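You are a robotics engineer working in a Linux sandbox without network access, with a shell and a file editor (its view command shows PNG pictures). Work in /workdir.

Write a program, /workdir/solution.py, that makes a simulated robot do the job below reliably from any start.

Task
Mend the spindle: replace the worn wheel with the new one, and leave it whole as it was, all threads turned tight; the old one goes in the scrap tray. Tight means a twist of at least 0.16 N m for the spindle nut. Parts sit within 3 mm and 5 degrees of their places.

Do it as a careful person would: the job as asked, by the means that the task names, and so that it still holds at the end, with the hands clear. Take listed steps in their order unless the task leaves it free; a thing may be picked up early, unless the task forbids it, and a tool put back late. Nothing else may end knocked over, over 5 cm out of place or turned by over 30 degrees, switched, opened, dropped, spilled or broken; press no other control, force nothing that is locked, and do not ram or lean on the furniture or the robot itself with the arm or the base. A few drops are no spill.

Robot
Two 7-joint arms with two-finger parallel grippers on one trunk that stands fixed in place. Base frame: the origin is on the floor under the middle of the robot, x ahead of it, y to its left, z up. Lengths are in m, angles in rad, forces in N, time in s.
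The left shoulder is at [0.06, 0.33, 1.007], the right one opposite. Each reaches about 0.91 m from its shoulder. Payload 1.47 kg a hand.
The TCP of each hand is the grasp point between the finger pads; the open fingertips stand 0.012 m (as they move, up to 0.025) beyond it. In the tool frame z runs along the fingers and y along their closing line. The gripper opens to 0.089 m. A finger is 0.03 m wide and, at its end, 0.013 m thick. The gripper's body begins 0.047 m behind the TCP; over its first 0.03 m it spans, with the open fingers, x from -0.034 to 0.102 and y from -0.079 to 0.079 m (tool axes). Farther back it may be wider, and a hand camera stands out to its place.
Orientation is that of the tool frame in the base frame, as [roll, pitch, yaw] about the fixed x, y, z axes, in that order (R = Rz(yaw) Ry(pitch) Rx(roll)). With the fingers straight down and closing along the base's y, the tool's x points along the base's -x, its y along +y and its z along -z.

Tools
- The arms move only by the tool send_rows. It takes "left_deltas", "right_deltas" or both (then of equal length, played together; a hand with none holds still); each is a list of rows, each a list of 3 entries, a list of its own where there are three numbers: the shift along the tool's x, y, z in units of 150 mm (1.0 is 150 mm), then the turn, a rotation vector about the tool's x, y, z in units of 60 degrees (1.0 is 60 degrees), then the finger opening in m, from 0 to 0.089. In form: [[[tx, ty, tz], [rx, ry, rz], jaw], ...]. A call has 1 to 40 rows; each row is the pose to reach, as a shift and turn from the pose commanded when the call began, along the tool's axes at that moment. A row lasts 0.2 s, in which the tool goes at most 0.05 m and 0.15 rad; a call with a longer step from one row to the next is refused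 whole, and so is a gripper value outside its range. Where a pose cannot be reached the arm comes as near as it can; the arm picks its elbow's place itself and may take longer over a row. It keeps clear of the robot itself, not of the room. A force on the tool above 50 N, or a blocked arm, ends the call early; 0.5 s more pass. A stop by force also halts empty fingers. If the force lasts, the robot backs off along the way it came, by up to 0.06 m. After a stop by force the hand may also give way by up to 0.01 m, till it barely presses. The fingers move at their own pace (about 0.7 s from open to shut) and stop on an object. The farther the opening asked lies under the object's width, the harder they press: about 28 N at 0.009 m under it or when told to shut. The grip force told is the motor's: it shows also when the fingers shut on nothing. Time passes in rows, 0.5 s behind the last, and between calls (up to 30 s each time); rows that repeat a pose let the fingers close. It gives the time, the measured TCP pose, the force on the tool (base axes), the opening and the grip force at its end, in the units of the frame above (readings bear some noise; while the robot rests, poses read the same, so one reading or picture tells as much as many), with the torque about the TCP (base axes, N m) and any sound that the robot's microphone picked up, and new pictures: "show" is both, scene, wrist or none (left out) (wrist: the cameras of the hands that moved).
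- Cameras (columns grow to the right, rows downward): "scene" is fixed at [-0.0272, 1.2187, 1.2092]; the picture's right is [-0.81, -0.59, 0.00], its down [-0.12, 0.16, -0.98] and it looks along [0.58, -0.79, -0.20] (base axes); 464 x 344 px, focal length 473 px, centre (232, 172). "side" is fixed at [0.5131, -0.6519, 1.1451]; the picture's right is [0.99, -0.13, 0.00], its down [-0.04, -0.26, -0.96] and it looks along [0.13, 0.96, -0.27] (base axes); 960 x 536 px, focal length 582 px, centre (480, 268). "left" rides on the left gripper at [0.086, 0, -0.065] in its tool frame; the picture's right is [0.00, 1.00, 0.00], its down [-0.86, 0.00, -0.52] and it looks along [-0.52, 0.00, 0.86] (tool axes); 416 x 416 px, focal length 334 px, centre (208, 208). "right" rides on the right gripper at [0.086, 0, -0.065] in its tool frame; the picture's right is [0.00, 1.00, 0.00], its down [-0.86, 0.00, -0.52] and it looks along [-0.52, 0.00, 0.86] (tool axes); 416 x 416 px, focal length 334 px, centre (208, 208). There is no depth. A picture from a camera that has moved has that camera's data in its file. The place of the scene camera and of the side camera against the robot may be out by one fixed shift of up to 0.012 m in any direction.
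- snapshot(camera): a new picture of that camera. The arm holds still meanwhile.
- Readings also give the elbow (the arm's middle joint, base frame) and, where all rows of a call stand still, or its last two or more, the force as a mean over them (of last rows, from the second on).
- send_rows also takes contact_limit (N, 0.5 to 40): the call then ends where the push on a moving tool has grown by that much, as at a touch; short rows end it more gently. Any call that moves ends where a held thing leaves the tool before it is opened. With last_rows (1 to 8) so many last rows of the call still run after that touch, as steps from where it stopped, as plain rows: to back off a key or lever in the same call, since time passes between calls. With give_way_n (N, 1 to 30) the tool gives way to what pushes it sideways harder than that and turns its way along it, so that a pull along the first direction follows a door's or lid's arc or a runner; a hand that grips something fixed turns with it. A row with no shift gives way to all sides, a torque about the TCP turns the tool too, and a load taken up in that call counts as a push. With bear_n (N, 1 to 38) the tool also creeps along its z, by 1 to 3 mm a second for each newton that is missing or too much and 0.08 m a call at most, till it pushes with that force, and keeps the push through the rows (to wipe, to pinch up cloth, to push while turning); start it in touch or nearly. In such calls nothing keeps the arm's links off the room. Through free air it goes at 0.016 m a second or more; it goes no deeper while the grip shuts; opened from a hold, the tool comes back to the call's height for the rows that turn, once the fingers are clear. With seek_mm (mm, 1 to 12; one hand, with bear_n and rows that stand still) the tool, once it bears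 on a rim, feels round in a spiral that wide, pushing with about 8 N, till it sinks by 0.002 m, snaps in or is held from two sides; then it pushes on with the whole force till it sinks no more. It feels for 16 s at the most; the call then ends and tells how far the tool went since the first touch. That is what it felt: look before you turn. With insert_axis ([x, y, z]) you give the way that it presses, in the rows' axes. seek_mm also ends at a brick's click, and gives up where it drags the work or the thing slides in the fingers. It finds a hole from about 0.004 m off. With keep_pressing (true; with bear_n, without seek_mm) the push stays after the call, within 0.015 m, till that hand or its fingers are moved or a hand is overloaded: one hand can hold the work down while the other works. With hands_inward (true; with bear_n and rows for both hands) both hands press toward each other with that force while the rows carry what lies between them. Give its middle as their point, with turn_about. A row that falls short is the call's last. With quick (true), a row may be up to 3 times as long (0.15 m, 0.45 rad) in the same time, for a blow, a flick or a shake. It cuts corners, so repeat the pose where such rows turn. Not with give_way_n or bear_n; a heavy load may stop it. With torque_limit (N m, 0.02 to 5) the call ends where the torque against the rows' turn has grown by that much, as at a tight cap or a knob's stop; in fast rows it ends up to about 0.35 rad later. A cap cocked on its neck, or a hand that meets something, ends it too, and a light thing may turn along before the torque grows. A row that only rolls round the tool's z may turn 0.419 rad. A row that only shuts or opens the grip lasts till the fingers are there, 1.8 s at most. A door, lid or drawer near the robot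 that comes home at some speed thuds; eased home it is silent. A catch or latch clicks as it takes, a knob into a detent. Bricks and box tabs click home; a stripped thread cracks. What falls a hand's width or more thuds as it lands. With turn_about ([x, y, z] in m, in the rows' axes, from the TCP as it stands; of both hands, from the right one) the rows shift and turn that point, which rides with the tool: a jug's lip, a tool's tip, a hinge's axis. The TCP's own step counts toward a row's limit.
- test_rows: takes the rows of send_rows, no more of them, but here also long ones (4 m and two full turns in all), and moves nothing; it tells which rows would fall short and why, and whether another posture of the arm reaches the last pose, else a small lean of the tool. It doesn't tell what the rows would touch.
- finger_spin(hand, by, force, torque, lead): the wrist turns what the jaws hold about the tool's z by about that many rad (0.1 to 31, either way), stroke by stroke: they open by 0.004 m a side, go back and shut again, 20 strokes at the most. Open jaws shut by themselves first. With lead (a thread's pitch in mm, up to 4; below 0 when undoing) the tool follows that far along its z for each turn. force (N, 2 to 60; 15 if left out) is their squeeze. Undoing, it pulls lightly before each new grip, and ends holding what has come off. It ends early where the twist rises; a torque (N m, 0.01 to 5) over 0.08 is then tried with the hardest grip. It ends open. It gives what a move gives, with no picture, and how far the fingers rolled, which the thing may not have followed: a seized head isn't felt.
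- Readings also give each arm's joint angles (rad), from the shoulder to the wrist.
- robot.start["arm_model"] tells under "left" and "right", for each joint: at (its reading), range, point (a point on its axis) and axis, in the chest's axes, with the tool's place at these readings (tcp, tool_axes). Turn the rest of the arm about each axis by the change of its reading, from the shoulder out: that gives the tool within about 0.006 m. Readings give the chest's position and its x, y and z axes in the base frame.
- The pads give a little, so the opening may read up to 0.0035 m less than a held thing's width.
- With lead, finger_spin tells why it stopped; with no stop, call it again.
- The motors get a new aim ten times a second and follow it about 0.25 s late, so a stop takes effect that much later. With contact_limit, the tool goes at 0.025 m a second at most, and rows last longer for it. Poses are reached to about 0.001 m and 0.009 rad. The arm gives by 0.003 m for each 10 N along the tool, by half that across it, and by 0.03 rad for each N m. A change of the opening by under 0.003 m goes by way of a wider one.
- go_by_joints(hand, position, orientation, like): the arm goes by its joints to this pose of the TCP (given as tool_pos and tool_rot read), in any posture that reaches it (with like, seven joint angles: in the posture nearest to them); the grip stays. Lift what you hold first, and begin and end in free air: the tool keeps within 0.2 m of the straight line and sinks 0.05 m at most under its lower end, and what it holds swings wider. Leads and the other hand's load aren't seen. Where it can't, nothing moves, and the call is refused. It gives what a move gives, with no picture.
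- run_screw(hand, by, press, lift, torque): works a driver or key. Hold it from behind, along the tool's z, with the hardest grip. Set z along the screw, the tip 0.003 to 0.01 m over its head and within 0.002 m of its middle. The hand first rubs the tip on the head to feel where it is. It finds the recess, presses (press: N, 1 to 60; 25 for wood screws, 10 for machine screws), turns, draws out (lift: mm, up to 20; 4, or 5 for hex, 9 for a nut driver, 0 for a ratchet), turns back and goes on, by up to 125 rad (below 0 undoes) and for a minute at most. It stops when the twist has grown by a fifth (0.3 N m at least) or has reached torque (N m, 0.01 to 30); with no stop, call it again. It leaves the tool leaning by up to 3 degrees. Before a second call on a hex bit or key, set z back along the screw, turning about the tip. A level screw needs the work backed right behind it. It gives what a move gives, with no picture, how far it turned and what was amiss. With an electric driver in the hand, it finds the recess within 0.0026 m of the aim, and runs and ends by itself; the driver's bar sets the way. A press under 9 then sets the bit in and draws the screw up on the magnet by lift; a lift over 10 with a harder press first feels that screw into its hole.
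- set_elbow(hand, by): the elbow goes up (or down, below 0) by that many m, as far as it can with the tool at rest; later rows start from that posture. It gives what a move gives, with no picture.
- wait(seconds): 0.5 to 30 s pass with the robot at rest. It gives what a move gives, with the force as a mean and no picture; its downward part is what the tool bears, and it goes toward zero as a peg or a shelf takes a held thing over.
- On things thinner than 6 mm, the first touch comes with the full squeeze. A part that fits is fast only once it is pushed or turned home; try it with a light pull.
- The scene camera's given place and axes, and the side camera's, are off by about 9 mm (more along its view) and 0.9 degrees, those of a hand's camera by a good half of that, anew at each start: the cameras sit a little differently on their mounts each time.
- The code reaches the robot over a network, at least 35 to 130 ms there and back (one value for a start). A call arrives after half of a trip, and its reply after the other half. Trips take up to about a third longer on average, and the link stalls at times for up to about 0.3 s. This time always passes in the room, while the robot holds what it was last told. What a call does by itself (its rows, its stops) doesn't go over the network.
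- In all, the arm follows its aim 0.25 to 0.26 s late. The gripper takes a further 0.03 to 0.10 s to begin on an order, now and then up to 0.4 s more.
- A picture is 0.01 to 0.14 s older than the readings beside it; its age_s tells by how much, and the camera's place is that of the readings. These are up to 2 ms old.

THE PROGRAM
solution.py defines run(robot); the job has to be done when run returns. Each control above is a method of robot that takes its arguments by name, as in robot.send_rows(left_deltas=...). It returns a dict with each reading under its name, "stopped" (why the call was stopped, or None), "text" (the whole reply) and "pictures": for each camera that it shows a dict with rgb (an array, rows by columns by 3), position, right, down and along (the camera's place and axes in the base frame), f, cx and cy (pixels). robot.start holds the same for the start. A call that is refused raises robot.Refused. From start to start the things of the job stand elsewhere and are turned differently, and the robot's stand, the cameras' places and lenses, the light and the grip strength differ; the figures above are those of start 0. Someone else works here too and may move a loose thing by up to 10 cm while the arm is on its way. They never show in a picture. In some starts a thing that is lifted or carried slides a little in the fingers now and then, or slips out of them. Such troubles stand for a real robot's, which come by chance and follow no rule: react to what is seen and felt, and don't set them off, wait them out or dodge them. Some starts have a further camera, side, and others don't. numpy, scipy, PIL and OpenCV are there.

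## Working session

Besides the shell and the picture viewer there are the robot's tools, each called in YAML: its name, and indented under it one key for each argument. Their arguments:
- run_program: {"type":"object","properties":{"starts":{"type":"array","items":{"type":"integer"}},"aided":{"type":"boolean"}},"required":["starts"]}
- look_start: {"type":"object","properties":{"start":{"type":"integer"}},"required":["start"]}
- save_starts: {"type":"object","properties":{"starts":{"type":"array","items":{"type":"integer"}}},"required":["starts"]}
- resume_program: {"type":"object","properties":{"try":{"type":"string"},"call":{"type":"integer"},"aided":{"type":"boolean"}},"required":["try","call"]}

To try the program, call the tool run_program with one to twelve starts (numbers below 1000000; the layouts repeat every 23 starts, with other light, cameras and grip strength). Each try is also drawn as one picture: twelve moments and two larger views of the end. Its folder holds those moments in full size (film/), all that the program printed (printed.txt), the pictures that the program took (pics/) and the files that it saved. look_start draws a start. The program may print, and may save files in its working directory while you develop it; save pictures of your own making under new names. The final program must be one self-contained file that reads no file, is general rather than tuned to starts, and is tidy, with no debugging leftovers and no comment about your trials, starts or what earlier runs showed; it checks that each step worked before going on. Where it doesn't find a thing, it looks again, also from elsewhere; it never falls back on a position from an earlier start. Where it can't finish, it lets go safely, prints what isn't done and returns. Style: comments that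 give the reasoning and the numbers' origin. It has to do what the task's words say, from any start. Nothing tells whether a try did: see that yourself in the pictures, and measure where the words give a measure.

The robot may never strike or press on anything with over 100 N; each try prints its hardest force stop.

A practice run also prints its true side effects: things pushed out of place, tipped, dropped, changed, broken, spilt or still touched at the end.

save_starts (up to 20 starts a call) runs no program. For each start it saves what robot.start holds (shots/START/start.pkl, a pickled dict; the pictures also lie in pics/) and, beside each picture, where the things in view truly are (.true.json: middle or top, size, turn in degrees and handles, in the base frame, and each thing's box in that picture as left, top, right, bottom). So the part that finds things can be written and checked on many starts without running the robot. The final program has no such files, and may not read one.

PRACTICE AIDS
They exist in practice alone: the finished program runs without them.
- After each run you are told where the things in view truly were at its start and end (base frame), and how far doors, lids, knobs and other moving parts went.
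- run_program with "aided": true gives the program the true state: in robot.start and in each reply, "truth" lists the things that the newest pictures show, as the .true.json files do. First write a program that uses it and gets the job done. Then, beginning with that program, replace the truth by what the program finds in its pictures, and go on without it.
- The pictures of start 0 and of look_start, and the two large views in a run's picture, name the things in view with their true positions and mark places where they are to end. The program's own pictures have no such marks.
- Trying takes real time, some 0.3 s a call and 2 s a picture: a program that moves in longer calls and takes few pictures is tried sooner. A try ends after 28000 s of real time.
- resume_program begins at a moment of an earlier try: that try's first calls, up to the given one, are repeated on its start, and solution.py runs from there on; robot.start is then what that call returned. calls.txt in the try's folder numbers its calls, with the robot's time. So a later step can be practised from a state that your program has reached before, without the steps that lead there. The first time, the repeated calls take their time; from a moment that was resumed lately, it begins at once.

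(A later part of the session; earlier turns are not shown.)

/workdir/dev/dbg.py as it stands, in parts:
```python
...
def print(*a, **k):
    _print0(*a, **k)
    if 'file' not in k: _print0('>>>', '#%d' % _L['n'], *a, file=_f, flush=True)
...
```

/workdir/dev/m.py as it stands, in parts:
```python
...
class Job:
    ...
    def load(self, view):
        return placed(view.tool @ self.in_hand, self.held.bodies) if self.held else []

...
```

```bash
cd /workdir && cat src/c_vision.py
```

```text
# ---------------------------------------------------------------- seeing

# Maps of the room from above have 3 mm cells and cover all that either arm reaches.
CELL = 0.003
CORNER = np.array([0.0, -1.0])
GRID = CORNER + CELL * np.stack(np.meshgrid(np.arange(400), np.arange(667), indexing='ij'), -1)

EDGE_NOISE = 2.0        # px; more than a single edge's error, as neighbours err alike
FITS = 0.6              # the share of a thing's contours that must lie on edges


# A picture made ready for finding one thing.  For each piece of the thing, evidence is 1 where
# a pixel speaks for it, -1 where against it, and 0 where it tells nothing.
Sight = namedtuple('Sight', 'view hidden evidence', defaults=[None])


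def paint(shape, polygons):
    mask = np.zeros(shape, np.uint8)
    for polygon in polygons:
        hull = cv2.convexHull(np.clip(polygon, -1e4, 1e4).astype(np.float32))
        cv2.fillConvexPoly(mask, np.round(hull * 16).astype(np.int32), 1, shift=4)
    return mask


def disc(radius):
    return cv2.getStructuringElement(cv2.MORPH_ELLIPSE, (2 * round(radius) + 1,) * 2)


def grown(mask, radius):
    return cv2.dilate(mask.astype(np.uint8), disc(radius)) > 0


def footprint(bodies):
    """The map's cells that lie under these bodies."""
    return paint(GRID.shape[:2], [((body[:, :2] - CORNER) / CELL)[:, ::-1] for body in bodies]) > 0


def distance_from(mask):
    return CELL * cv2.distanceTransform(np.uint8(~mask), cv2.DIST_L2, 5)


def cells(points):
    index = np.round((points[..., :2] - CORNER) / CELL).astype(int)
    return tuple(np.moveaxis(np.clip(index, 0, np.array(GRID.shape[:2]) - 1), -1, 0))


def sample(image, pixels):
    return cv2.remap(image, pixels.astype(np.float32), None, cv2.INTER_LINEAR, borderMode=cv2.BORDER_REPLICATE)


class View:
    """One picture and where it was taken from."""

    def __init__(self, picture, tool=None, mount=None, width=OPEN):
        self.rgb = np.asarray(picture['rgb'], np.float32)
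        self.shape = self.rgb.shape[:2]
        self.focal = picture['f']
        self.centre = np.array([picture['cx'], picture['cy']]) - 0.5
        self.tool, self.width = tool, width
        self.camera = self.stated(picture) if tool is None else tool @ mount
        red, green, blue = np.moveaxis(self.rgb, 2, 0)
        self.channels = {'rgb': self.rgb, 'dark': -self.rgb.max(2), 'red': red - green,
                         'yellow': (red + green) / 2 - blue}
        self.colour = self.classify()
        # The least step that counts as an edge: four times the grain, and more where bright surfaces are mottled.
        self.edge_step = 4 + 0.06 * cv2.GaussianBlur(self.rgb.max(2), (0, 0), 3)

    @staticmethod
    def stated(picture):
        axes = np.array([picture['right'], picture['down'], picture['along']]).T
        return pose(picture['position'], Rotation.from_matrix(axes).as_rotvec())

    def classify(self):
        """Where the picture has each colour.  Ratios are used, since light and colour cast differ."""
        red, green, blue = np.moveaxis(cv2.GaussianBlur(self.rgb, (0, 0), 0.8) + 4, 2, 0)
        bright = np.maximum(np.maximum(red, green), blue)
        bench = (green * green > 1.13 * red * blue) & (green > red) & (green > 0.95 * blue)
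        yellow = np.minimum(red, green) - blue > 0.25 * bright
        level = np.median(bright[bench]) if bench.any() else bright.mean()
        bench &= bright > 0.45 * level
        scarlet = (green < 0.55 * red) & ~yellow
        return {'bench': bench,
                'yellow': yellow,
                'red': scarlet,
                'blue': (blue > 1.25 * green) & (blue > 1.5 * red),
                'brown': (green > 0.5 * red) & (green < 0.85 * red) & (bright < 1.2 * level),
                'black': (bright < 0.7 * level) & ~bench & ~scarlet,
                'grey': (np.minimum(green, blue) > 0.6 * bright) & ~bench & ~yellow}

    def project(self, points, camera=None):
        camera = self.camera if camera is None else camera
        seen = (points - camera[:3, 3]) @ camera[:3, :3]
        return self.centre + self.focal * seen[..., :2] / np.maximum(seen[..., 2:], 0.005)

    def cast(self, pixels, z):
        """The points at height z that show at these pixels."""
        rays = np.concatenate([(pixels - self.centre) / self.focal, np.ones(pixels.shape[:-1] + (1,))], -1) @ self.camera[:3, :3].T
        return self.camera[:3, 3] + rays * ((z - self.camera[2, 3]) / np.minimum(rays[..., 2], -0.01))[..., None]

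    def mask(self, bodies, grow=0):
        return grown(paint(self.shape, [self.project(body) for body in bodies]), grow)

    def hidden(self, bodies=()):
        """What the fingers and these bodies hide, with 3 px to spare."""
        fingers = [box(*spans) for spans in finger_spans(self.width, fingertip(self.width))]
        return self.mask(placed(self.tool, fingers) + list(bodies), 3)

    def lookup(self, mask, points):
        """The mask's value where these points show; nothing outside the picture."""
        column, row = np.moveaxis(np.round(self.project(points)).astype(int), -1, 0)
        inside = (row >= 0) & (row < self.shape[0]) & (column >= 0) & (column < self.shape[1])
        return inside * mask[np.where(inside, row, 0), np.where(inside, column, 0)]

    def plan(self, mask, z):
        """The mask laid onto the map at height z."""
        return self.lookup(mask, np.dstack([GRID, np.full(GRID.shape[:2], z)]))


def unit(vectors):
    return vectors / np.maximum(np.linalg.norm(vectors, axis=-1, keepdims=True), 1e-9)


def grazed(body, points, edges, eye):
    """Which points on a body's edges the eye sees past a face of over 8 mm, at under 10 degrees to it."""
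    aside = unit(np.cross(edges, eye - points))
    nearer, off = (np.einsum('nkj,nj->nk', body - points[:, None], way) for way in (unit(np.cross(aside, edges)), aside))
    return ((nearer > 0.008) & (np.abs(off) < 0.17 * nearer)).any(1)


def trace(view, contour, frame, hidden):
    """Points every 3 px along what shows of a contour (in the thing's frame), and their outward normals in the picture."""
    bodies = placed(frame, contour.bodies)
    points, normals = [np.zeros((0, 3))], [np.zeros((0, 2))]
    for body, corners in zip(contour.bodies, map(view.project, bodies)):
        hull = cv2.convexHull(corners.astype(np.float32), returnPoints=False)[:, 0]
        first, second = hull, np.roll(hull, -1)
        side = corners[second] - corners[first]
        length = np.maximum(np.linalg.norm(side, axis=1), 1e-6)
        ends = np.cumsum(length)
        along = np.arange(0, min(ends[-1], 4000), min(3, ends[-1] / 16))
        k = np.searchsorted(ends, along)
        share = 1 - (ends[k] - along) / length[k]
        edges = body[second[k]] - body[first[k]]
        rim = body[first[k]] + share[:, None] * edges
        sure = ~grazed(body, rim, edges, at(inv(frame), view.camera[:3, 3])) if contour.glossy else slice(None)
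        points.append(rim[sure])
        normals.append((side[k][:, ::-1] * (1, -1) / length[k, None])[sure])
    points, normals = np.vstack(points), np.vstack(normals)
    shown = ~hidden & ~view.mask(placed(frame, contour.cover), 3)
    shown[:4] = shown[-4:] = shown[:, :4] = shown[:, -4:] = False
    keep = view.lookup(shown, at(frame, points))
    beyond = view.project(at(frame, points)) + 2.5 * normals
    keep &= sample(view.mask(bodies).astype(np.float32), beyond[None])[0] < 0.5
    return points[keep], normals[keep]


def edge_strength(image, pixels, normals):
    drop = sample(image, pixels - normals) - sample(image, pixels + normals)
    return drop if drop.ndim == 2 else np.abs(drop).max(2)


def find_edges(view, channel, pixels, normals, reach):
    """The strongest edge within reach px of each pixel along its normal, nearer ones preferred."""
    image = view.channels[channel]
    offsets = np.arange(-reach - 0.5, reach + 0.51, 0.5)
    across = normals[:, None]
    line = pixels[:, None] + offsets[None, :, None] * across
    strength = sum(edge_strength(image, line + side * across[..., ::-1] * (1, -1), across) for side in (-1, 0, 1)) / 3
    best = 1 + np.argmax((strength * (1 - 0.4 * (offsets / (reach + 1)) ** 2))[:, 1:-1], 1)
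    before, peak, after = (strength[np.arange(len(best)), best + k] for k in (-1, 0, 1))
    offset = offsets[best] + 0.5 * np.clip((before - after) / np.minimum(2 * (before - 2 * peak + after), -1e-6), -1, 1)
    return pixels + offset[:, None] * normals, peak > sample(view.edge_step, pixels[None])[0]


def best_shift(view, traces, frame, reach):
    """The shift in the picture, up to reach px, that puts the most contour onto edges."""
    steps = np.arange(-reach, reach + 0.1, 1.5)
    shifts = np.stack(np.meshgrid(steps, steps), -1).reshape(1, -1, 2)
    score = np.zeros(shifts.shape[1])
    for contour, points, normals in traces:
        pixels = view.project(at(frame, points))[:, None] + shifts
        strength = edge_strength(view.channels[contour.channel], pixels, 1.5 * normals[:, None])
        score += np.clip(strength / sample(view.edge_step, pixels), 0, 3).sum(0) / math.sqrt(len(points))
    return shifts[0, score.argmax()]


def match(view, contours, frame, hidden, reach, search=0):
    """Contour points, their normals, the edges found for them, and how many points were tried."""
    way = at(inv(frame), view.camera[:3, 3])
    traces = [(contour, *trace(view, contour, frame, hidden)) for contour in contours
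              if contour.seen[0] < way[2] / np.linalg.norm(way) <= contour.seen[1]]
    traces = [entry for entry in traces if len(entry[1])]
    shift = best_shift(view, traces, frame, search) if search and traces else 0
    rows = [np.zeros((0, 7))]
    for contour, points, normals in traces:
        found, good = find_edges(view, contour.channel, view.project(at(frame, points)) + shift, normals, reach)
        rows.append(np.c_[points, normals, found][good])
    rows = np.vstack(rows)
    return rows[:, :3], rows[:, 3:5], rows[:, 5:], sum(len(entry[1]) for entry in traces)


def solve(misfit, guess, spread, scale):
    """Gauss-Newton steps; misfits far over scale px count little, and spread holds each unknown near zero."""
    stiffness = np.asarray(spread, float) ** -2
    for step in range(5):
        errors = misfit(guess)
        slopes = np.stack([(misfit(guess + nudge) - errors) / 1e-6 for nudge in 1e-6 * np.eye(len(guess))], 1)
        weights = (1 / (1 + (errors / scale) ** 2) if step else np.ones(len(errors))) / EDGE_NOISE ** 2
        guess = guess - np.linalg.solve(slopes.T @ (weights[:, None] * slopes) + np.diag(stiffness),
                                        slopes.T @ (weights * errors) + stiffness * guess)
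    return guess


def fit(sights, thing, start, spread, search=10, axes=np.eye(4)):
    """The frame near start that lays a thing's contours onto the pictures' edges, and the share that then lies on one."""
    pivot = pose(start[:3, 3]) @ pose(-axes[:3, 3]) @ axes
    local = inv(pivot) @ start
    change = np.zeros(6)

    def frame(x):
        return pivot @ pose(x[:3], x[3:]) @ local

    for reach in (5, 3, 2, 2):
        matches = [match(view, thing.contours, frame(change), hidden, reach, search) for view, hidden, _ in sights]
        if sum(len(entry[0]) for entry in matches) < 12:
            return start, 0.0

        def misfit(x):
            moved = frame(x)
            return np.concatenate([((sight.view.project(at(moved, points)) - found) * normals).sum(1)
                                   for sight, (points, normals, found, _) in zip(sights, matches)])

        change, search = solve(misfit, change, spread, reach / 3), 0
    # A contour may be off by a pixel, and by the 0.3 mm that the models leave out of the parts' shapes.
    allowed = 1 + 0.0003 * sights[0].view.focal / np.linalg.norm((start - sights[0].view.camera)[:3, 3])
    return frame(change), np.sum(np.abs(misfit(change)) < allowed) / sum(entry[3] for entry in matches)


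def votes(sights, thing, frames):
    """For each of these frames the thing's area that the pictures show in its colours, and that in others."""
    points, normals, owners = thing.skin
    ayes = noes = 0
    for view, _, evidence in sights:
        seen = (inv(view.camera) @ frames).astype(np.float32)
        x, y, z = np.moveaxis(seen[:, :3, :3] @ points.T.astype(np.float32) + seen[:, :3, 3:], 1, 0)
        way = -np.einsum('nij,ni->nj', seen[:, :3, :3], seen[:, :3, 3])
        area = np.maximum(0, way / np.linalg.norm(way, axis=1, keepdims=True) @ normals.T)
        column, row = (np.clip(middle + 0.5 + view.focal * along / np.maximum(z, 0.005), 0, size - 1).astype(int)
                       for middle, along, size in zip(view.centre, (x, y), view.shape[::-1]))
        vote = evidence[owners, row, column]
        ayes, noes = ayes + (area * (vote > 0)).sum(1), noes + (area * (vote < 0)).sum(1)
    # On average a body shows a quarter of its surface.
    return np.array([ayes, noes]) * 4 / len(points) / len(sights)


def looks_right(sights, thing, frame):
    """Some of the thing shows in its colours, and far less in others, as bores, shadows and glints do."""
    ayes, noes = votes(sights, thing, frame[None])[:, 0]
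    return ayes > 0.05 and noes < 0.4 * ayes


def candidates(view, thing, mask, ground, allowed):
    """Frames, best first, at which a patch of the mask has the thing's size and shape on a surface at height ground."""
    patches = view.plan(mask, ground + 0.75 * thing.height).astype(np.float32)
    half = round(thing.radius / CELL) + 6
    scores = []
    for yaw in thing.yaws:
        bodies = placed(upright((0, 0, 0), yaw) @ thing.rest, thing.bodies)
        inside = paint((2 * half + 1,) * 2, [body[:, 1::-1] / CELL + half for body in bodies])
        around = cv2.dilate(inside, disc(5)) - cv2.dilate(inside, disc(1))
        scores.append(cv2.filter2D(patches, -1, inside / inside.sum() - around / around.sum()))
    score = np.max(scores, 0) * allowed
    for _ in range(3):
        cell = np.unravel_index(score.argmax(), score.shape)
        if score[cell] < 0.35:
            return
        yaw = thing.yaws[np.argmax([layer[cell] for layer in scores])]
        yield upright((*GRID[cell], ground), yaw) @ thing.rest
        score[np.linalg.norm(GRID - GRID[cell], axis=2) < thing.radius] = 0


def tumbled_candidates(sights, thing, level):
    """Frames, best first, at which a thing that may lie any way up explains the most pixels of its colours."""
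    def rate(frames):
        ayes, noes = votes(sights, thing, frames @ pose(-thing.centre))
        return ayes - noes

    def distinct(frames, count):
        """The best ones that differ by more than a third of the thing's size or by 30 degrees."""
        frames = frames[np.argsort(-rate(frames))]
        kept = []
        while len(frames) and len(kept) < count:
            kept.append(frames[0])
            turn = angle_between(frames, frames[0]) if thing is HOOD else np.arccos(np.clip(frames[:, :3, 2] @ frames[0, :3, 2], -1, 1))
            frames = frames[(np.linalg.norm((frames - frames[0])[:, :3, 3], axis=1) > 0.7 * thing.radius) | (turn > 0.5)]
        return np.array(kept)

    # Random guesses under the pixels in question, most of them near the bench, some as high as the spindle.
    places = [np.zeros((0, 3))]
    for view, _, evidence in sights:
        pixels = np.argwhere(cv2.erode(np.uint8(evidence[:2].max(0) > 0), disc(1)))[:, ::-1]
        if len(pixels):
            heights = RANDOM.random(4000) * RANDOM.choice([thing.radius + 0.01] * 4 + [0.19], 4000)
            places.append(view.cast(RANDOM.choice(pixels, 4000), level + heights))
    places = np.vstack(places)
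    if not len(places):
        return []
    best = distinct(pose(places, Rotation.from_quat(RANDOM.normal(size=(len(places), 4))).as_rotvec()), 30)
    # Each of the best is then jogged at random by ever less, and kept where that helps.
    for scale in np.geomspace(0.4, 0.05, 14):
        jogs = RANDOM.normal(size=(2, 30, 3)) * scale * (np.arange(30) > 0)[:, None]
        tries = best[:, None] @ pose(0.5 * thing.radius * jogs[0], jogs[1])
        best = tries[np.arange(len(best)), rate(tries.reshape(-1, 4, 4)).reshape(len(best), -1).argmax(1)]
    return distinct(best, 6) @ pose(-thing.centre)


def sight_hood(views):
    """Points, best first, that at least two pictures show as yellow with the motor's blue 0.135 m beneath."""
    room = np.mgrid[0.3:1.0:0.012, -0.9:0.9:0.012, 0.6:1.2:0.012].reshape(3, -1).T
    score, votes = np.zeros(len(room)), np.zeros(len(room))
    for view in views:
        # Blurred by what the cameras' stated places may be off, some 6 px.
        yellow, blue = (cv2.GaussianBlur(view.colour[name].astype(np.float32), (0, 0), 6) for name in ('yellow', 'blue'))
        hood = view.lookup(yellow, room)
        score += np.sqrt(hood * view.lookup(blue, room - (0, 0, 0.135)))
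        votes += hood > 0.05
    score *= votes >= 2
    for _ in range(3):
        best = score.argmax()
        if score[best] > 0.1:
            yield room[best]
        score[np.linalg.norm(room - room[best], axis=1) < 0.15] = 0


def calibrate(views, spindle):
    """The spindle's frame and the camera's seat on the hand that fit all these views of the hood at once."""
    hood = placed(HOOD.seat, HOOD.bodies)
    contours = [Contour(placed(HOOD.seat, c.bodies), c.channel, placed(HOOD.seat, c.cover), glossy=c.glossy) for c in HOOD.contours]
    contours.append(Contour([BASE_PLATE], 'dark', hood + SPINDLE[1:] + placed(WORN_WHEEL.seat, WORN_WHEEL.bodies)))
    # The spindle stands level; the camera is off by several mm and about half a degree.
    spread = (0.03, 0.03, 0.03, 1e-4, 1e-4, 0.2) + (0.008,) * 3 + (0.012,) * 3
    change = np.zeros(12)

    def frames(x):
        return spindle @ pose(x[:3], x[3:6]), CAMERA @ pose(x[6:9], x[9:])

    for reach, search in ((8, 50), (6, 20), (4, 0), (3, 0), (3, 0)):
        frame, mount = frames(change)
        matches = []
        for view in views:
            view.camera = view.tool @ mount
            matches.append(match(view, contours[:2] if search else contours, frame, view.hidden(), reach, search))

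        def misfit(x):
            frame, mount = frames(x)
            return np.concatenate([((view.project(at(frame, points), view.tool @ mount) - found) * normals).sum(1)
                                   for view, (points, normals, found, _) in zip(views, matches)])

        change = solve(misfit, change, spread, reach / 2)
    frame, mount = frames(change)
    for view in views:
        view.camera = view.tool @ mount
    return frame, mount, np.sum(np.abs(misfit(change)) < 2) / max(1, sum(entry[3] for entry in matches))
```

```bash
cd /workdir && for f in dev/build.sh dev/xbuild.sh dev/dbg.py dev/sum.sh dev/sh.sh dev/lg.sh dev/ed.py dev/off.py dev/t_plan.py; do echo "--- $f"; cat $f; done; ls runs | tail -30
```

```text
--- dev/build.sh
cd /workdir
cat src/a_head.py src/b_things.py src/c_vision.py src/d_arm.py src/e_job.py > dev/m.py
if [ "$1" = final ]; then cp dev/m.py solution.py; else cat dev/m.py dev/dbg.py > solution.py; fi
python3 -c "import ast;ast.parse(open('/workdir/solution.py').read())" && wc -l solution.py
--- dev/xbuild.sh
cd /workdir; bash dev/build.sh; echo "XSEED=$1; XP=$2" >> solution.py; cat dev/x_drop.py >> solution.py
--- dev/dbg.py


# ======== development hooks
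import pickle as _pk, functools as _ft, traceback as _tb, time as _time
np.set_printoptions(precision=1, suppress=True, linewidth=170)
_L = {'truth': {}, 'views': [], 'job': None, 'n': 0, 'fits': [], 'calls': []}
class _Proxy:
    def __init__(s, r): s.r = r; s.start = r.start; s.Refused = r.Refused; s.note(r.start)
    def note(s, rep):
        for t in rep.get('truth', []) or []: _L['truth'][t['name']] = dict(t, n=_L['n'])
    def __getattr__(s, k):
        def call(**kw):
            _L['n'] += 1
            try: rep = getattr(s.r, k)(**kw)
            except s.Refused as e:
                _log('   REFUSED', k, e); raise
            s.note(rep)
            _L['calls'].append((_L['n'], k, {a: b for a, b in kw.items() if 'deltas' not in a}, {a: b for a, b in rep.items() if a not in ('pictures', 'text')}, rep['text'] if k == 'finger_spin' else ''))
            ex = [x for x in rep['text'].split('\n') if not x.startswith(('left_', 'right_', 'clock', 'chest', 'left joints allow', 'right joints allow'))]
            ex = [x[:170].replace("the force on the tool changed by as much as was asked; the commanded pose now lies on the row's line, as far along as the tool got", 'touch') for x in ex if x.strip()]
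            if ex and k != 'snapshot':
                h = _L['job'].arm.hand if _L['job'].arm else 'left'
                _log('   #%d' % _L['n'], k, {a: b for a, b in kw.items() if a in ('bear_n', 'seek_mm', 'by')}, rep.get(h + '_tool_pos'), rep.get(h + '_width'), rep.get(h + '_force'), ex)
            return rep
        return call
_f = None
def _log(*a):
    print(*a, file=_f, flush=True)
def _err(name, frame):
    t = _L['truth'].get({'scrap tray': 'scrap'}.get(name, name))
    if not t: return 'tilt %.0f' % math.degrees(tilt(frame))
    if name == 'scrap tray': return 'err %s' % ((frame[:3, 3] + (0, 0, 0.004) - t['top']) * 1000)
    c = {'dust hood': (-0.023, 0, -0.0025), 'spindle nut': (0, 0, 0.01), 'clamp flange': (0, 0, 0.005)}.get(name, (0, 0, 0.008))
    return 'err %s true %s tilt %s/%.1f age %d' % ((at(frame, c) - t['centre']) * 1000, t['centre'], t.get('tilt'), math.degrees(tilt(frame)), _L['n'] - t['n'])
def _wrap(cls, name, after=None, before=False):
    fn = getattr(cls, name)
    @_ft.wraps(fn)
    def w(self, *a, **k):
        ar = [getattr(x, 'name', x) for x in a if isinstance(x, (Thing, str))]
        if before: _log('#%d' % _L['n'], name, ar)
        out = fn(self, *a, **k)
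        if after: after(self, a, out)
        return out
    setattr(cls, name, w)
for _n in ('bring', 'take_up', 'search', 'put_on_bench', 'put_in_tray', 'put_on_shaft', 'put_on_column', 'tighten', 'withdraw', 'draw_out'): _wrap(Job, _n, before=True)
def _shares():
    s = [round(float(x[-1]), 2) for x in _L['fits'][_L.get('k', 0):]]; _L['k'] = len(_L['fits']); return s
_wrap(Job, 'spot', lambda s, a, o: _log('  #%d spot' % _L['n'], a[1].name, o, _shares(), _err(a[1].name, s.frames[a[1]]) if o else _err(a[1].name, np.eye(4))))
_wrap(Job, 'on_spindle', lambda s, a, o: _log('  #%d on_spindle' % _L['n'], a[0].name, o, _shares(), ('off seat %s ' % ((s.frames[a[0]] - s.seat(a[0]))[:3, 3] * 1000) + _err(a[0].name, s.frames[a[0]])) if o else _err(a[0].name, s.seat(a[0]))))
_wrap(Job, 'measure_hold', lambda s, a, o: _log('  #%d hold' % _L['n'], s.held.name, o, _shares(), s.in_hand[:3, 3] * 1000, 'rot', np.degrees(Rotation.from_matrix(s.in_hand[:3, :3] @ np.diag([1, -1, -1])).as_rotvec()), _err(s.held.name, a[0].tool @ s.in_hand)))
def _tl(s, t): return 'yaw %.0f lean %.0f%s' % (math.degrees(wrap(heading(t) - heading(s.spindle))), 180 - math.degrees(tilt(t)), ' camdown' if t[2, 0] < -0.05 else '')
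_wrap(Job, 'plan_grip', lambda s, a, o: _log('  grip', o and (_tl(s, o[1] @ o[0].tool), 'w', o[0].width, 'cost %.1f' % o[0].cost)))
_wrap(Job, 'lower', lambda s, a, o: _log('  lowered at tilt %.0f' % math.degrees(tilt(a[0])), _tl(s, a[0] @ inv(s.in_hand))))
def _rec(s, a, o):
    if a[3] is TUMBLED or (a[3] is ON_GROUND and a[2][0] is _L.get('prev')):
        _log('  #%d recognise' % _L['n'], a[1].name, o, len(a[0]), _shares(), (at(inv(s.spindle), s.centre(a[1])) * 1000, _err(a[1].name, s.frames[a[1]]), s.site(a[1])) if o else _err(a[1].name, np.eye(4)))
_wrap(Job, 'recognise', _rec)
_la0 = Job.look_at
def _la(s, t): _L['prev'] = s.frames[t]; return _la0(s, t)
Job.look_at = _la
_wrap(Job, 'is_bare', lambda s, a, o: _log('  bare', o, at(inv(s.spindle), a[2][:3, 3]) * 1000))
_wrap(Job, 'gap', lambda s, a, o: _log('  gap %.1f' % (o * 1000)))
_wrap(Job, 'find_spindle', lambda s, a, o: _log('first', _shares(), s.spindle[:3, 3] * 1000, '%.1f' % math.degrees(heading(s.spindle))))
def _sv(s, a, o):
    d = inv(CAMERA) @ s.arm.mount
    _log('spindle', s.spindle[:3, 3] * 1000, '%.2f' % math.degrees(heading(s.spindle)), 'cal', d[:3, 3] * 1000, Rotation.from_matrix(d[:3, :3]).as_rotvec() * 1000)
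    im = np.dstack([np.clip((s.heights() - s.level) * 1200, 0, 255), s.bench * 120, (s.heights() > s.level + 1e-4) * 160]).astype(np.uint8)
    cv2.imwrite('map.png', im[::-1, ::-1, ::-1])
_wrap(Job, 'survey', _sv)
_fit0 = fit
def fit(sights, thing, start, spread, search=10, axes=np.eye(4)):
    o = _fit0(sights, thing, start, spread, search, axes)
    for q in sights[:1]: _L['fits'].append((q.view.n, thing.name, start, spread, np.packbits(q.hidden), search, o[0], o[1]))
    return o
_lr0 = looks_right
def looks_right(sights, thing, frame):
    o = _lr0(sights, thing, frame)
    if not o: _log('     colours wrong', thing.name, '%.2f %.2f' % tuple(votes(sights, thing, frame[None])[:, 0]))
    return o
_cal0 = calibrate
def calibrate(v, s):
    o = _cal0(v, s); _log('calibration share %.2f' % o[2]); _L['cal'] = (len(v), s, o); return o
_look0 = Arm.look
def _look(self):
    v = _look0(self); v.n = len(_L['views'])
    _L['views'].append(dict(rgb=v.rgb.astype(np.uint8), f=v.focal, cx=v.centre[0] + .5, cy=v.centre[1] + .5, tool=v.tool, width=v.width, call=_L['n'], aim=self.aim,
                            truth={k: t for k, t in _L['truth'].items() if t['n'] == _L['n']}))
    return v
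Arm.look = _look
_init0 = Job.__init__
def _init(self, r): _init0(self, r); _L['job'] = self
Job.__init__ = _init
_print0 = print
def print(*a, **k):
    _print0(*a, **k)
    if 'file' not in k: _print0('>>>', '#%d' % _L['n'], *a, file=_f, flush=True)
_run0 = run
def run(robot):
    global _f
    _f = open('log.txt', 'w'); t = _time.process_time()
    try: _run0(_Proxy(robot))
    except Exception:
        print(_tb.format_exc()[-900:])
    j = _L['job']
    _log('calls', _L['n'], 'cpu %.0f' % (_time.process_time() - t))
    _pk.dump(dict(calls=_L['calls'], views=_L['views'], fits=_L['fits'], cal=_L.get('cal'), spindle=j.spindle, mount=j.arm.mount if j.arm else None), open('data.pkl', 'wb'))
--- dev/sum.sh
# usage: sum.sh PREFIX
for r in /workdir/runs/$1_start*; do echo "== $(basename $r) $(tail -1 $r/log.txt)"; grep -h "XDROP\|>>>\|recognise.*True [2-9]\|recognise.*False [2-9]\|lowered at tilt \([2-9][0-9]\|1[0-9][0-9]\|10\) \|draw_out\|out of reach\|REFUSED" $r/log.txt | sed -e 's/  */ /g; s/spindle nut/nut/g; s/clamp flange/flange/g; s/dust hood/hood/g; s/array//; s/Trying again: the//; s/Setting it down for a new grip/REGRIP/; s/ out of the fingers//; s/ age 0//; s/ in the fingers//; s/True [0-9] \[[^]]*\]//; s/true \[[^]]*\]//; s/the grip on the \(.*\) does not serve where it is to go/\1 grip/; s/>>> //; s/recognise/rec/' | cut -c1-${2:-110}; done
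--- dev/sh.sh
# usage: sh.sh RUN fromcall tocall [width]
awk -v a=$2 -v b=$3 '{ if (match($0,/#[0-9]+/)) n=substr($0,RSTART+1,RLENGTH-1)+0; if (n>=a && n<=b) print }' /workdir/runs/$1/log.txt | sed -e 's/stopped in row \([0-9]*\) ([a-z]* hand)/row\1/; s/send_rows {}//; s/ age 0//; s/  */ /g; s/spindle nut/nut/g; s/clamp flange/flange/g; s/dust hood/hood/g; s/array//; s/hand out of reach, approached as far as the arm can/OOR/; s/(1 is at the shoulder)//' | cut -c1-${4:-190}
--- dev/lg.sh
# usage: lg.sh RUN pattern before after
grep -B${3:-4} -A${4:-6} -- "$2" /workdir/runs/$1/log.txt | sed -e 's/stopped in row \([0-9]*\) ([a-z]* hand)/row\1/; s/send_rows {}//; s/ age 0//; s/  */ /g' | cut -c1-${5:-170}
--- dev/ed.py
def sub(f,a,b,n=1):
    f='/workdir/src/'+f if not f.startswith('/') else f
    s=open(f).read(); assert s.count(a)>=1,(f,a)
    assert n!=1 or s.count(a)==1,(f,a,s.count(a))
    open(f,'w').write(s.replace(a,b))
def between(f,a,b,new):
    f='/workdir/src/'+f if not f.startswith('/') else f
    s=open(f).read(); i=s.index(a); j=s.index(b,i) if b else len(s)
    open(f,'w').write(s[:i]+new+s[j:])
--- dev/off.py
import sys; sys.path.insert(0,'/workdir/dev')
from m import *
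import m, pickle, glob
from PIL import Image
np.set_printoptions(precision=2,suppress=True,linewidth=160)
TH={t.name:t for t in (HOOD, NUT, FLANGE, WORN_WHEEL, NEW_WHEEL, TRAY)}
def rundir(r): return r if r.startswith('/') else '/workdir/runs/'+r
def load(r):
    D=pickle.load(open(rundir(r)+'/data.pkl','rb')); V=[]
    for d in D['views']:
        v=View(d,d['tool'],D['mount'] if D['mount'] is not None else CAMERA,d['width']); v.call=d['call']; v.truth=d['truth']; v.aim=d['aim']; V.append(v)
    return D,V
def img(v,sc=2,txt=''):
    im=cv2.resize(v.rgb.astype(np.uint8),None,fx=sc,fy=sc,interpolation=cv2.INTER_CUBIC)
    cv2.putText(im,'#%d %s'%(v.call,txt),(3,14),0,0.5,(255,0,255),1); return im
def dots(im,uv,sc,col=(255,0,255),r=1):
    for p in uv: cv2.circle(im,tuple(np.round((p+.5)*sc-.5).astype(int).tolist()),r,col,-1)
def hulls(im,v,bodies,sc,col=(0,255,255)):
    for b in bodies: cv2.polylines(im,[np.round(cv2.convexHull(((v.project(b)+.5)*sc-.5).astype(np.float32))).astype(np.int32)],True,col,1)
def save(ims,f='/workdir/v/a.png',cols=3):
    h=max(i.shape[0] for i in ims);w=max(i.shape[1] for i in ims)
    S=np.zeros((h*((len(ims)+cols-1)//cols),w*min(cols,len(ims)),3),np.uint8)
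    for k,i in enumerate(ims): S[k//cols*h:k//cols*h+i.shape[0],k%cols*w:k%cols*w+i.shape[1]]=i
    Image.fromarray(S).save(f)
def shown(v,name,frame):
    w=at(inv(frame),v.camera[:3,3]); w=w[2]/np.linalg.norm(w); return [c for c in TH[name].contours if c.seen[0]<w<=c.seen[1]]
def overlay(v,name,frame,hidden,sc=2,txt=''):
    im=img(v,sc,txt)
    for c in shown(v,name,frame):
        p,n=trace(v,c,frame,hidden); dots(im,v.project(at(frame,p)),sc,r=0 if sc<1.5 else 1)
    return im
def job_of(r):
    D,V=load(r); s=int(rundir(r).split('start')[-1])%23
    class R: Refused=Exception
    R.start=pickle.load(open('/workdir/shots/%d/start.pkl'%s,'rb')); R.start['arm_model']=pickle.load(open('/workdir/dev/arm_model0.pkl','rb'))
    j=Job(R); j.arm=Arm(R,'right' if s in (5,13) else 'left'); j.spindle=D['spindle']; j.arm.mount=D['mount']
    views=V[:D['cal'][0]]
    j.frames={p:j.seat(p) for p in (HOOD,NUT,FLANGE,WORN_WHEEL)}
    j.fitted=set(j.frames)
    for t in (TRAY,NEW_WHEEL): any(j.spot(v,t) for v in views[::-1])
    j.map_clutter(views)
    return j,D,V
def zoom(v,name,frame,hidden,sc=7,half=60,gain=2.0,txt=''):
    cs=shown(v,name,frame)
    im=cv2.resize(np.clip(255*(v.rgb/255)**(1/gain),0,255).astype(np.uint8),None,fx=sc,fy=sc,interpolation=cv2.INTER_CUBIC)
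    for c in cs:
        p,n=trace(v,c,frame,hidden); dots(im,v.project(at(frame,p)),sc,r=1)
    p,n,f,t=match(v,cs,frame,hidden,2); dots(im,f,sc,(0,255,0),1)
    c=np.clip(v.project(frame[:3,3]),half,416-half).astype(int)
    im=im[(c[1]-half)*sc:(c[1]+half)*sc,(c[0]-half)*sc:(c[0]+half)*sc].copy()
    cv2.putText(im,'#%d %s'%(v.call,txt),(3,14),0,0.5,(255,0,255),1); return im
def hid(f): return np.unpackbits(f[4]).reshape(416,416)>0
if __name__=='__main__':
    D,V=load(sys.argv[1]); calls=[int(x) for x in sys.argv[4:]]; sc=float(sys.argv[2]); ims=[]
    for k,v in enumerate(V):
        if v.call in calls:
            F=[f for f in D['fits'] if f[0]==k]
            if F:
                f=max(F,key=lambda f:f[-1]); ims.append(overlay(v,f[1],f[6],np.unpackbits(f[4]).reshape(v.shape)>0,sc,'%s %.2f'%(f[1],f[-1])))
            else: ims.append(img(v,sc))
    save(ims,cols=int(sys.argv[3]))
--- dev/t_plan.py
from drops import *
import time, multiprocessing as mp
C={'dust hood': (-0.023, 0, -0.0025), 'spindle nut': (0, 0, 0.01), 'clamp flange': (0, 0, 0.005)}
def tl(j,t): return 'y%.0f l%.0f%s' % (math.degrees(wrap(heading(t) - heading(j.spindle))), 180 - math.degrees(tilt(t)), 'cd' if t[2, 0] < -0.05 else '')
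def chain(j,part,site):
    out=[]
    for n in range(5):
        p=j.plan_grip(part,site)
        if p is None:
            try: a,b=j.plan_draw(part); j.frames[part]=b@inv(a)@j.frames[part]; out.append('draw'); continue
            except Trouble: out.append('NOWAY'); break
        g,f=p; j.held,j.grip,j.in_hand=part,g,inv(g.tool); del j.frames[part]; s='[w%.0f %s'%(g.width*1000,tl(j,f@g.tool))
        try:
            r=j.release_at(j.seat(part) if site=='spindle' else j.in_tray()); out.append(s+' > seat '+tl(j,r@g.tool)+']'); break
        except BadGrip:
            r=next(j.bench_frames(part),None)
            if r is None: out.append(s+' NOSPOT'); break
            out.append(s+' > t%.0f %s]'%(math.degrees(tilt(r[0])),tl(j,r[0]@g.tool))); j.frames[part]=r[1]; j.held=None
    else: out.append('LOOP')
    j.held=None
    return ' '.join(out)
def one(r):
    j,D,V=job_of(r); out=[]; base=dict(j.frames); rng=np.random.default_rng(int(r[-2:]))
    for part,pitch in ((NUT,180),(NUT,90),(HOOD,180),(HOOD,114),(NEW_WHEEL,90),(FLANGE,90)):
        for rep in range(1):
            j.frames={TRAY:base[TRAY]}; j.fitted=set()
            for p in {NUT:(NEW_WHEEL,FLANGE),HOOD:(NEW_WHEEL,FLANGE,NUT),NEW_WHEEL:(),FLANGE:(NEW_WHEEL,)}[part]: j.frames[p]=j.seat(p)
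            if part is not HOOD: j.frames[HOOD]=next(j.free_spots(HOOD))@HOOD.rest
            room=distance_from(j.heights()>j.level+.001)
            while 1:
                q=at(j.spindle,(rng.uniform(-.15,.1),rng.uniform(-.25,.25),0))
                if room[cells(q)]>part.radius*.9 and not footprint(placed(j.frames[TRAY],TRAY.bodies))[cells(q)]: break
            j.frames[part]=upright(q,rng.uniform(-3.14,3.14))@part.lying(pose(turn=(0,math.radians(pitch),0)))
            t0=time.time(); s=chain(j,part,'spindle')
            out.append('%s %s %d %s: %s %.0fs'%(r[-2:],part.name[-4:],pitch,(at(inv(j.spindle),q)[:2]*1000).astype(int),s,time.time()-t0))
    return out
if __name__=='__main__':
    cv2.setNumThreads(1)
    with mp.Pool(2) as p:
        for o in p.imap(one,['022_start%s'%s for s in sys.argv[1:]]): print('\n'.join(o))
024_start12
024_start4
024_start41
024_start42
024_start43
024_start44
024_start45
024_start46
024_start47
024_start51
024_start8
024_start9
025_start10
025_start12
025_start14
025_start4
025_start43
025_start47
025_start48
025_start49
025_start50
025_start8
026_start0
026_start1
026_start13
026_start2
026_start3
026_start5
026_start6
026_start7
```

```bash
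cd /workdir && bash dev/sh.sh 026_start13 0 400 170 | grep -n "" | sed -n 1,200p | awk 'NR<=14 || (NR>=60 && NR<=115)'; ls runs/026_start13; nproc
```

```text
1:first [0.23, 0.24, 0.24, 0.27, 0.3, 0.29, 0.94, 0.95, 0.95] [ 711.9 -280.8 748.8] -44.8
2:calibration share 0.99
3: #37 spot scrap tray True [1.0] err [ 1. 0.6 -0.9]
4: #37 spot new wheel False [] err [-882. 285. -740.] true [0.882, -0.285, 0.748] tilt 0/0.0
5: #37 spot new wheel True [0.93] err [ 0.6 0.6 -1.1] true [0.882, -0.285, 0.748] tilt 0/0.1
6:spindle [ 711.2 -286.1 739. ] -45.02 cal [ 3.3 -1.4 9.3] [-5.8 4.3 4.9]
7:#37 bring ['hood', 'bench']
8:#37 take_up ['hood', 'bench']
9: grip ('yaw 60 lean 5', 'w', 0.028, 'cost 0.1')
10: #44 [0.7359, -0.3116, 0.9885] 0.0276 [0.0, 0.4, -0.6] ['heard: pop']
11:#44 put_on_bench []
12: #48 [0.5342, -0.6532, 0.9671] 0.0336 [0.3, 0.6, 0.2] ['heard: thud']
13:XDROP hood [ 134.7 -383.7 227.7]
14:>>> #49 Trying again: the hood slipped out of the fingers.
60:#190 bring ['new wheel', 'spindle']
61:#190 take_up ['new wheel', 'spindle']
62: grip None
63: #196 spot new wheel True [0.79] err [ 0.6 0.7 -1.6] true [0.882, -0.285, 0.748] tilt 0/0.1
64:#196 draw_out ['new wheel']
65: #198 [0.9032, -0.2343, 0.7828] 0.0886 [0.5, 0.5, -0.3] ['the right forearm leant on something, up to 39 N', 'hardest press of base, trunk or arm so far: 39 N']
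66:>>> #198 Trying again: the fingertip missed the new wheel.
67: #199 [0.8979, -0.2373, 0.9498] 0.0886 [-0.2, -0.5, -0.9] ['the right forearm leant on something, up to 39 N', 'hardest press of base, trunk or arm so far: 39 N']
68: #200 [0.8981, -0.2374, 0.9503] 0.0886 [0.5, 0.5, 0.1] ['hardest press of base, trunk or arm so far: 39 N']
69: #201 go_by_joints {} [0.8972, -0.2393, 0.9498] 0.0886 [-1.0, 0.3, 0.5] ['hardest press of base, trunk or arm so far: 39 N']
70:#201 take_up ['new wheel', 'spindle']
71: grip None
72: #202 [0.8987, -0.2385, 0.8408] 0.0886 [0.5, -0.2, -0.4] ['hardest press of base, trunk or arm so far: 39 N']
73: #203 wait {} [0.8986, -0.2386, 0.8409] 0.0886 [0.2, -0.1, -0.3] ['hardest press of base, trunk or arm so far: 39 N']
74: #204 spot new wheel True [0.82] err [ 0.1 0.3 -1.1] true [0.882, -0.285, 0.748] tilt 0/0.4
75:#204 draw_out ['new wheel']
76: #205 [0.8983, -0.2377, 0.7887] 0.0886 [0.6, 0.2, 0.0] ['hardest press of base, trunk or arm so far: 39 N']
77: #206 [0.9019, -0.2334, 0.784] 0.0886 [0.6, 0.0, -0.7] ['the right forearm leant on something, up to 41 N', 'hardest press of base, trunk or arm so far: 39 N']
78:>>> #206 Trying again: the fingertip missed the new wheel.
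79: #207 [0.8979, -0.2376, 0.9504] 0.0886 [-0.2, 0.3, 0.2] ['the right forearm leant on something, up to 39 N', 'hardest press of base, trunk or arm so far: 39 N']
80: #208 [0.8979, -0.2377, 0.9503] 0.0886 [-0.5, -0.8, 0.1] ['hardest press of base, trunk or arm so far: 39 N']
81: #209 go_by_joints {} [0.8975, -0.2399, 0.9481] 0.0886 [-0.1, 0.0, 0.4] ['hardest press of base, trunk or arm so far: 39 N']
82:#209 take_up ['new wheel', 'spindle']
83: grip None
84: #210 [0.8986, -0.239, 0.8437] 0.0886 [1.3, -0.2, 0.1] ['hardest press of base, trunk or arm so far: 39 N']
85: #211 wait {} [0.8984, -0.2391, 0.8435] 0.0886 [-0.3, 0.6, 0.3] ['hardest press of base, trunk or arm so far: 39 N']
86: #212 spot new wheel True [0.81] err [-0.4 0.9 -1.4] true [0.882, -0.285, 0.748] tilt 0/0.3
87:#212 draw_out ['new wheel']
88: #213 [0.8973, -0.2389, 0.7901] 0.0886 [1.3, -0.6, -0.1] ['hardest press of base, trunk or arm so far: 39 N']
89: #214 [0.9021, -0.2321, 0.7827] 0.0886 [-0.3, 0.0, 0.0] ['the right forearm leant on something, up to 42 N', 'hardest press of base, trunk or arm so far: 40 N']
90:>>> #214 Trying again: the fingertip missed the new wheel.
91: #215 [0.8964, -0.2376, 0.9477] 0.0886 [-1.2, 0.4, -0.8] ['the right forearm leant on something, up to 40 N', 'hardest press of base, trunk or arm so far: 40 N']
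92: #216 [0.8964, -0.2376, 0.9477] 0.0886 [0.6, 0.2, 0.1] ['hardest press of base, trunk or arm so far: 40 N']
93: #217 go_by_joints {} [0.897, -0.2368, 0.9488] 0.0886 [0.0, 0.7, -0.7] ['hardest press of base, trunk or arm so far: 40 N']
94:#217 take_up ['new wheel', 'spindle']
95: grip None
96: #218 [0.8958, -0.2386, 0.8442] 0.0886 [-0.1, -0.2, 0.6] ['hardest press of base, trunk or arm so far: 40 N']
97: #219 wait {} [0.8958, -0.2387, 0.8445] 0.0886 [0.5, -0.1, 0.8] ['hardest press of base, trunk or arm so far: 40 N']
98: #220 spot new wheel True [0.84] err [-0.1 0.6 -1.4] true [0.882, -0.285, 0.748] tilt 0/0.2
99:#220 draw_out ['new wheel']
100: #221 [0.8962, -0.2388, 0.7904] 0.0886 [0.0, -0.4, 0.7] ['hardest press of base, trunk or arm so far: 40 N']
101: #222 [0.9022, -0.2327, 0.7815] 0.0886 [-0.5, -0.6, 0.1] ['the right forearm leant on something, up to 40 N', 'hardest press of base, trunk or arm so far: 40 N']
102:>>> #222 Trying again: the fingertip missed the new wheel.
103: #223 [0.8985, -0.2396, 0.9474] 0.0886 [-0.8, -0.1, -1.1] ['the right forearm leant on something, up to 39 N', 'hardest press of base, trunk or arm so far: 40 N']
104: #224 [0.8985, -0.2394, 0.9473] 0.0886 [0.8, 0.2, 0.6] ['hardest press of base, trunk or arm so far: 40 N']
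105: #225 go_by_joints {} [0.8976, -0.2385, 0.9491] 0.0886 [-0.4, 0.4, 0.5] ['hardest press of base, trunk or arm so far: 40 N']
106:#225 take_up ['new wheel', 'spindle']
107: grip None
108: #226 [0.8973, -0.2385, 0.843] 0.0886 [0.0, -0.1, -0.3] ['hardest press of base, trunk or arm so far: 40 N']
109: #227 wait {} [0.8972, -0.2385, 0.843] 0.0886 [-0.5, 0.6, 0.0] ['hardest press of base, trunk or arm so far: 40 N']
110: #228 spot new wheel True [0.8] err [ 0. 0.5 -1.2] true [0.882, -0.285, 0.748] tilt 0/0.3
111:#228 draw_out ['new wheel']
112: #229 [0.8972, -0.2383, 0.7894] 0.0886 [-0.5, -0.5, 0.9] ['hardest press of base, trunk or arm so far: 40 N']
113: #230 [0.9041, -0.2337, 0.7851] 0.0886 [0.2, 0.6, 0.0] ['the right forearm leant on something, up to 43 N', 'hardest press of base, trunk or arm so far: 43 N']
114:>>> #230 Trying again: the fingertip missed the new wheel.
115: #231 [0.8971, -0.2389, 0.9487] 0.0886 [0.2, -0.1, -0.3] ['the right forearm leant on something, up to 42 N', 'hardest press of base, trunk or arm so far: 43 N']
calls.txt
data.pkl
film
film.png
log.txt
map.png
pics
printed.txt
solution.py
2
```

```bash
cd /workdir && cat dev/x_drop.py; python3 - <<'E'
import pickle,numpy as np
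np.set_printoptions(precision=3,suppress=True)
s=pickle.load(open('/workdir/shots/13/start.pkl','rb'))
print([k for k in s if k!='pictures'])
am=pickle.load(open('/workdir/dev/arm_model0.pkl','rb'))
for h in am:
    print(h)
    for k,v in am[h].items(): print(' ',k,np.array(v).round(3).tolist())
E
```

```text
# ======== practice only: drops parts on purpose
_go0 = Job.go
def _go(self, goal, **kw):
    if 'rng' not in _L: _L['rng'] = np.random.default_rng(int(abs(self.robot.start['pictures']['scene']['position'][0]) * 1e5) + XSEED)
    g = _L['rng']
    if self.held and _L.get('drops', 0) < 3 and min(self.arm.aim[2, 3], goal[2, 3]) - self.level > 0.06 and self.held.name not in _L.setdefault('did', []) \
            and g.random() < XP.get(self.held.name, 0.015):
        _L['drops'] = _L.get('drops', 0) + 1; _L['did'].append(self.held.name)
        sh, tu = way_between(self.arm.aim, goal); u = g.random()
        self.arm.move(self.arm.aim @ pose(u * sh, u * tu)); self.arm.move(jaw=self.grip.width + 0.006); self.arm.move(jaw=0.0)
        _log('XDROP', self.held.name, at(inv(self.spindle), self.arm.aim[:3, 3]) * 1000)
        self.check_hold()
    return _go0(self, goal, **kw)
Job.go = _go
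['stopped', 'text', 'clock', 'left_tool_pos', 'left_tool_rot', 'left_force', 'left_moment', 'left_width', 'left_grip_force', 'left_joint angles', 'left_elbow', 'right_tool_pos', 'right_tool_rot', 'right_force', 'right_moment', 'right_width', 'right_grip_force', 'right_joint angles', 'right_elbow', 'chest position', 'chest axes']
left
  at [1.672, -0.863, -0.789, 1.64, -0.666, 2.082, -2.416]
  range [[-3.054, 3.054], [-2.025, 2.059], [-3.054, 3.054], [-0.052, 3.159], [-3.054, 3.054], [-1.658, 3.107], [-3.054, 3.054]]
  point [[0.06, 0.33, 0.0], [0.06, 0.33, 0.0], [0.083, 0.552, 0.19], [0.117, 0.524, 0.218], [0.35, 0.381, 0.439], [0.35, 0.381, 0.439], [0.407, 0.331, 0.342]]
  axis [[0.0, 0.0, -1.0], [0.995, -0.101, 0.0], [-0.077, -0.756, -0.65], [0.747, 0.388, -0.54], [-0.653, 0.578, -0.489], [0.663, 0.748, -0.0], [0.0, 0.0, 1.0]]Traceback (most recent call last):
  File "<stdin>", line 8, in <module>
numpy._core._exceptions._UFuncOutputCastingError: Cannot cast ufunc 'multiply' output from dtype('float64') to dtype('bool') with casting rule 'same_kind'
```

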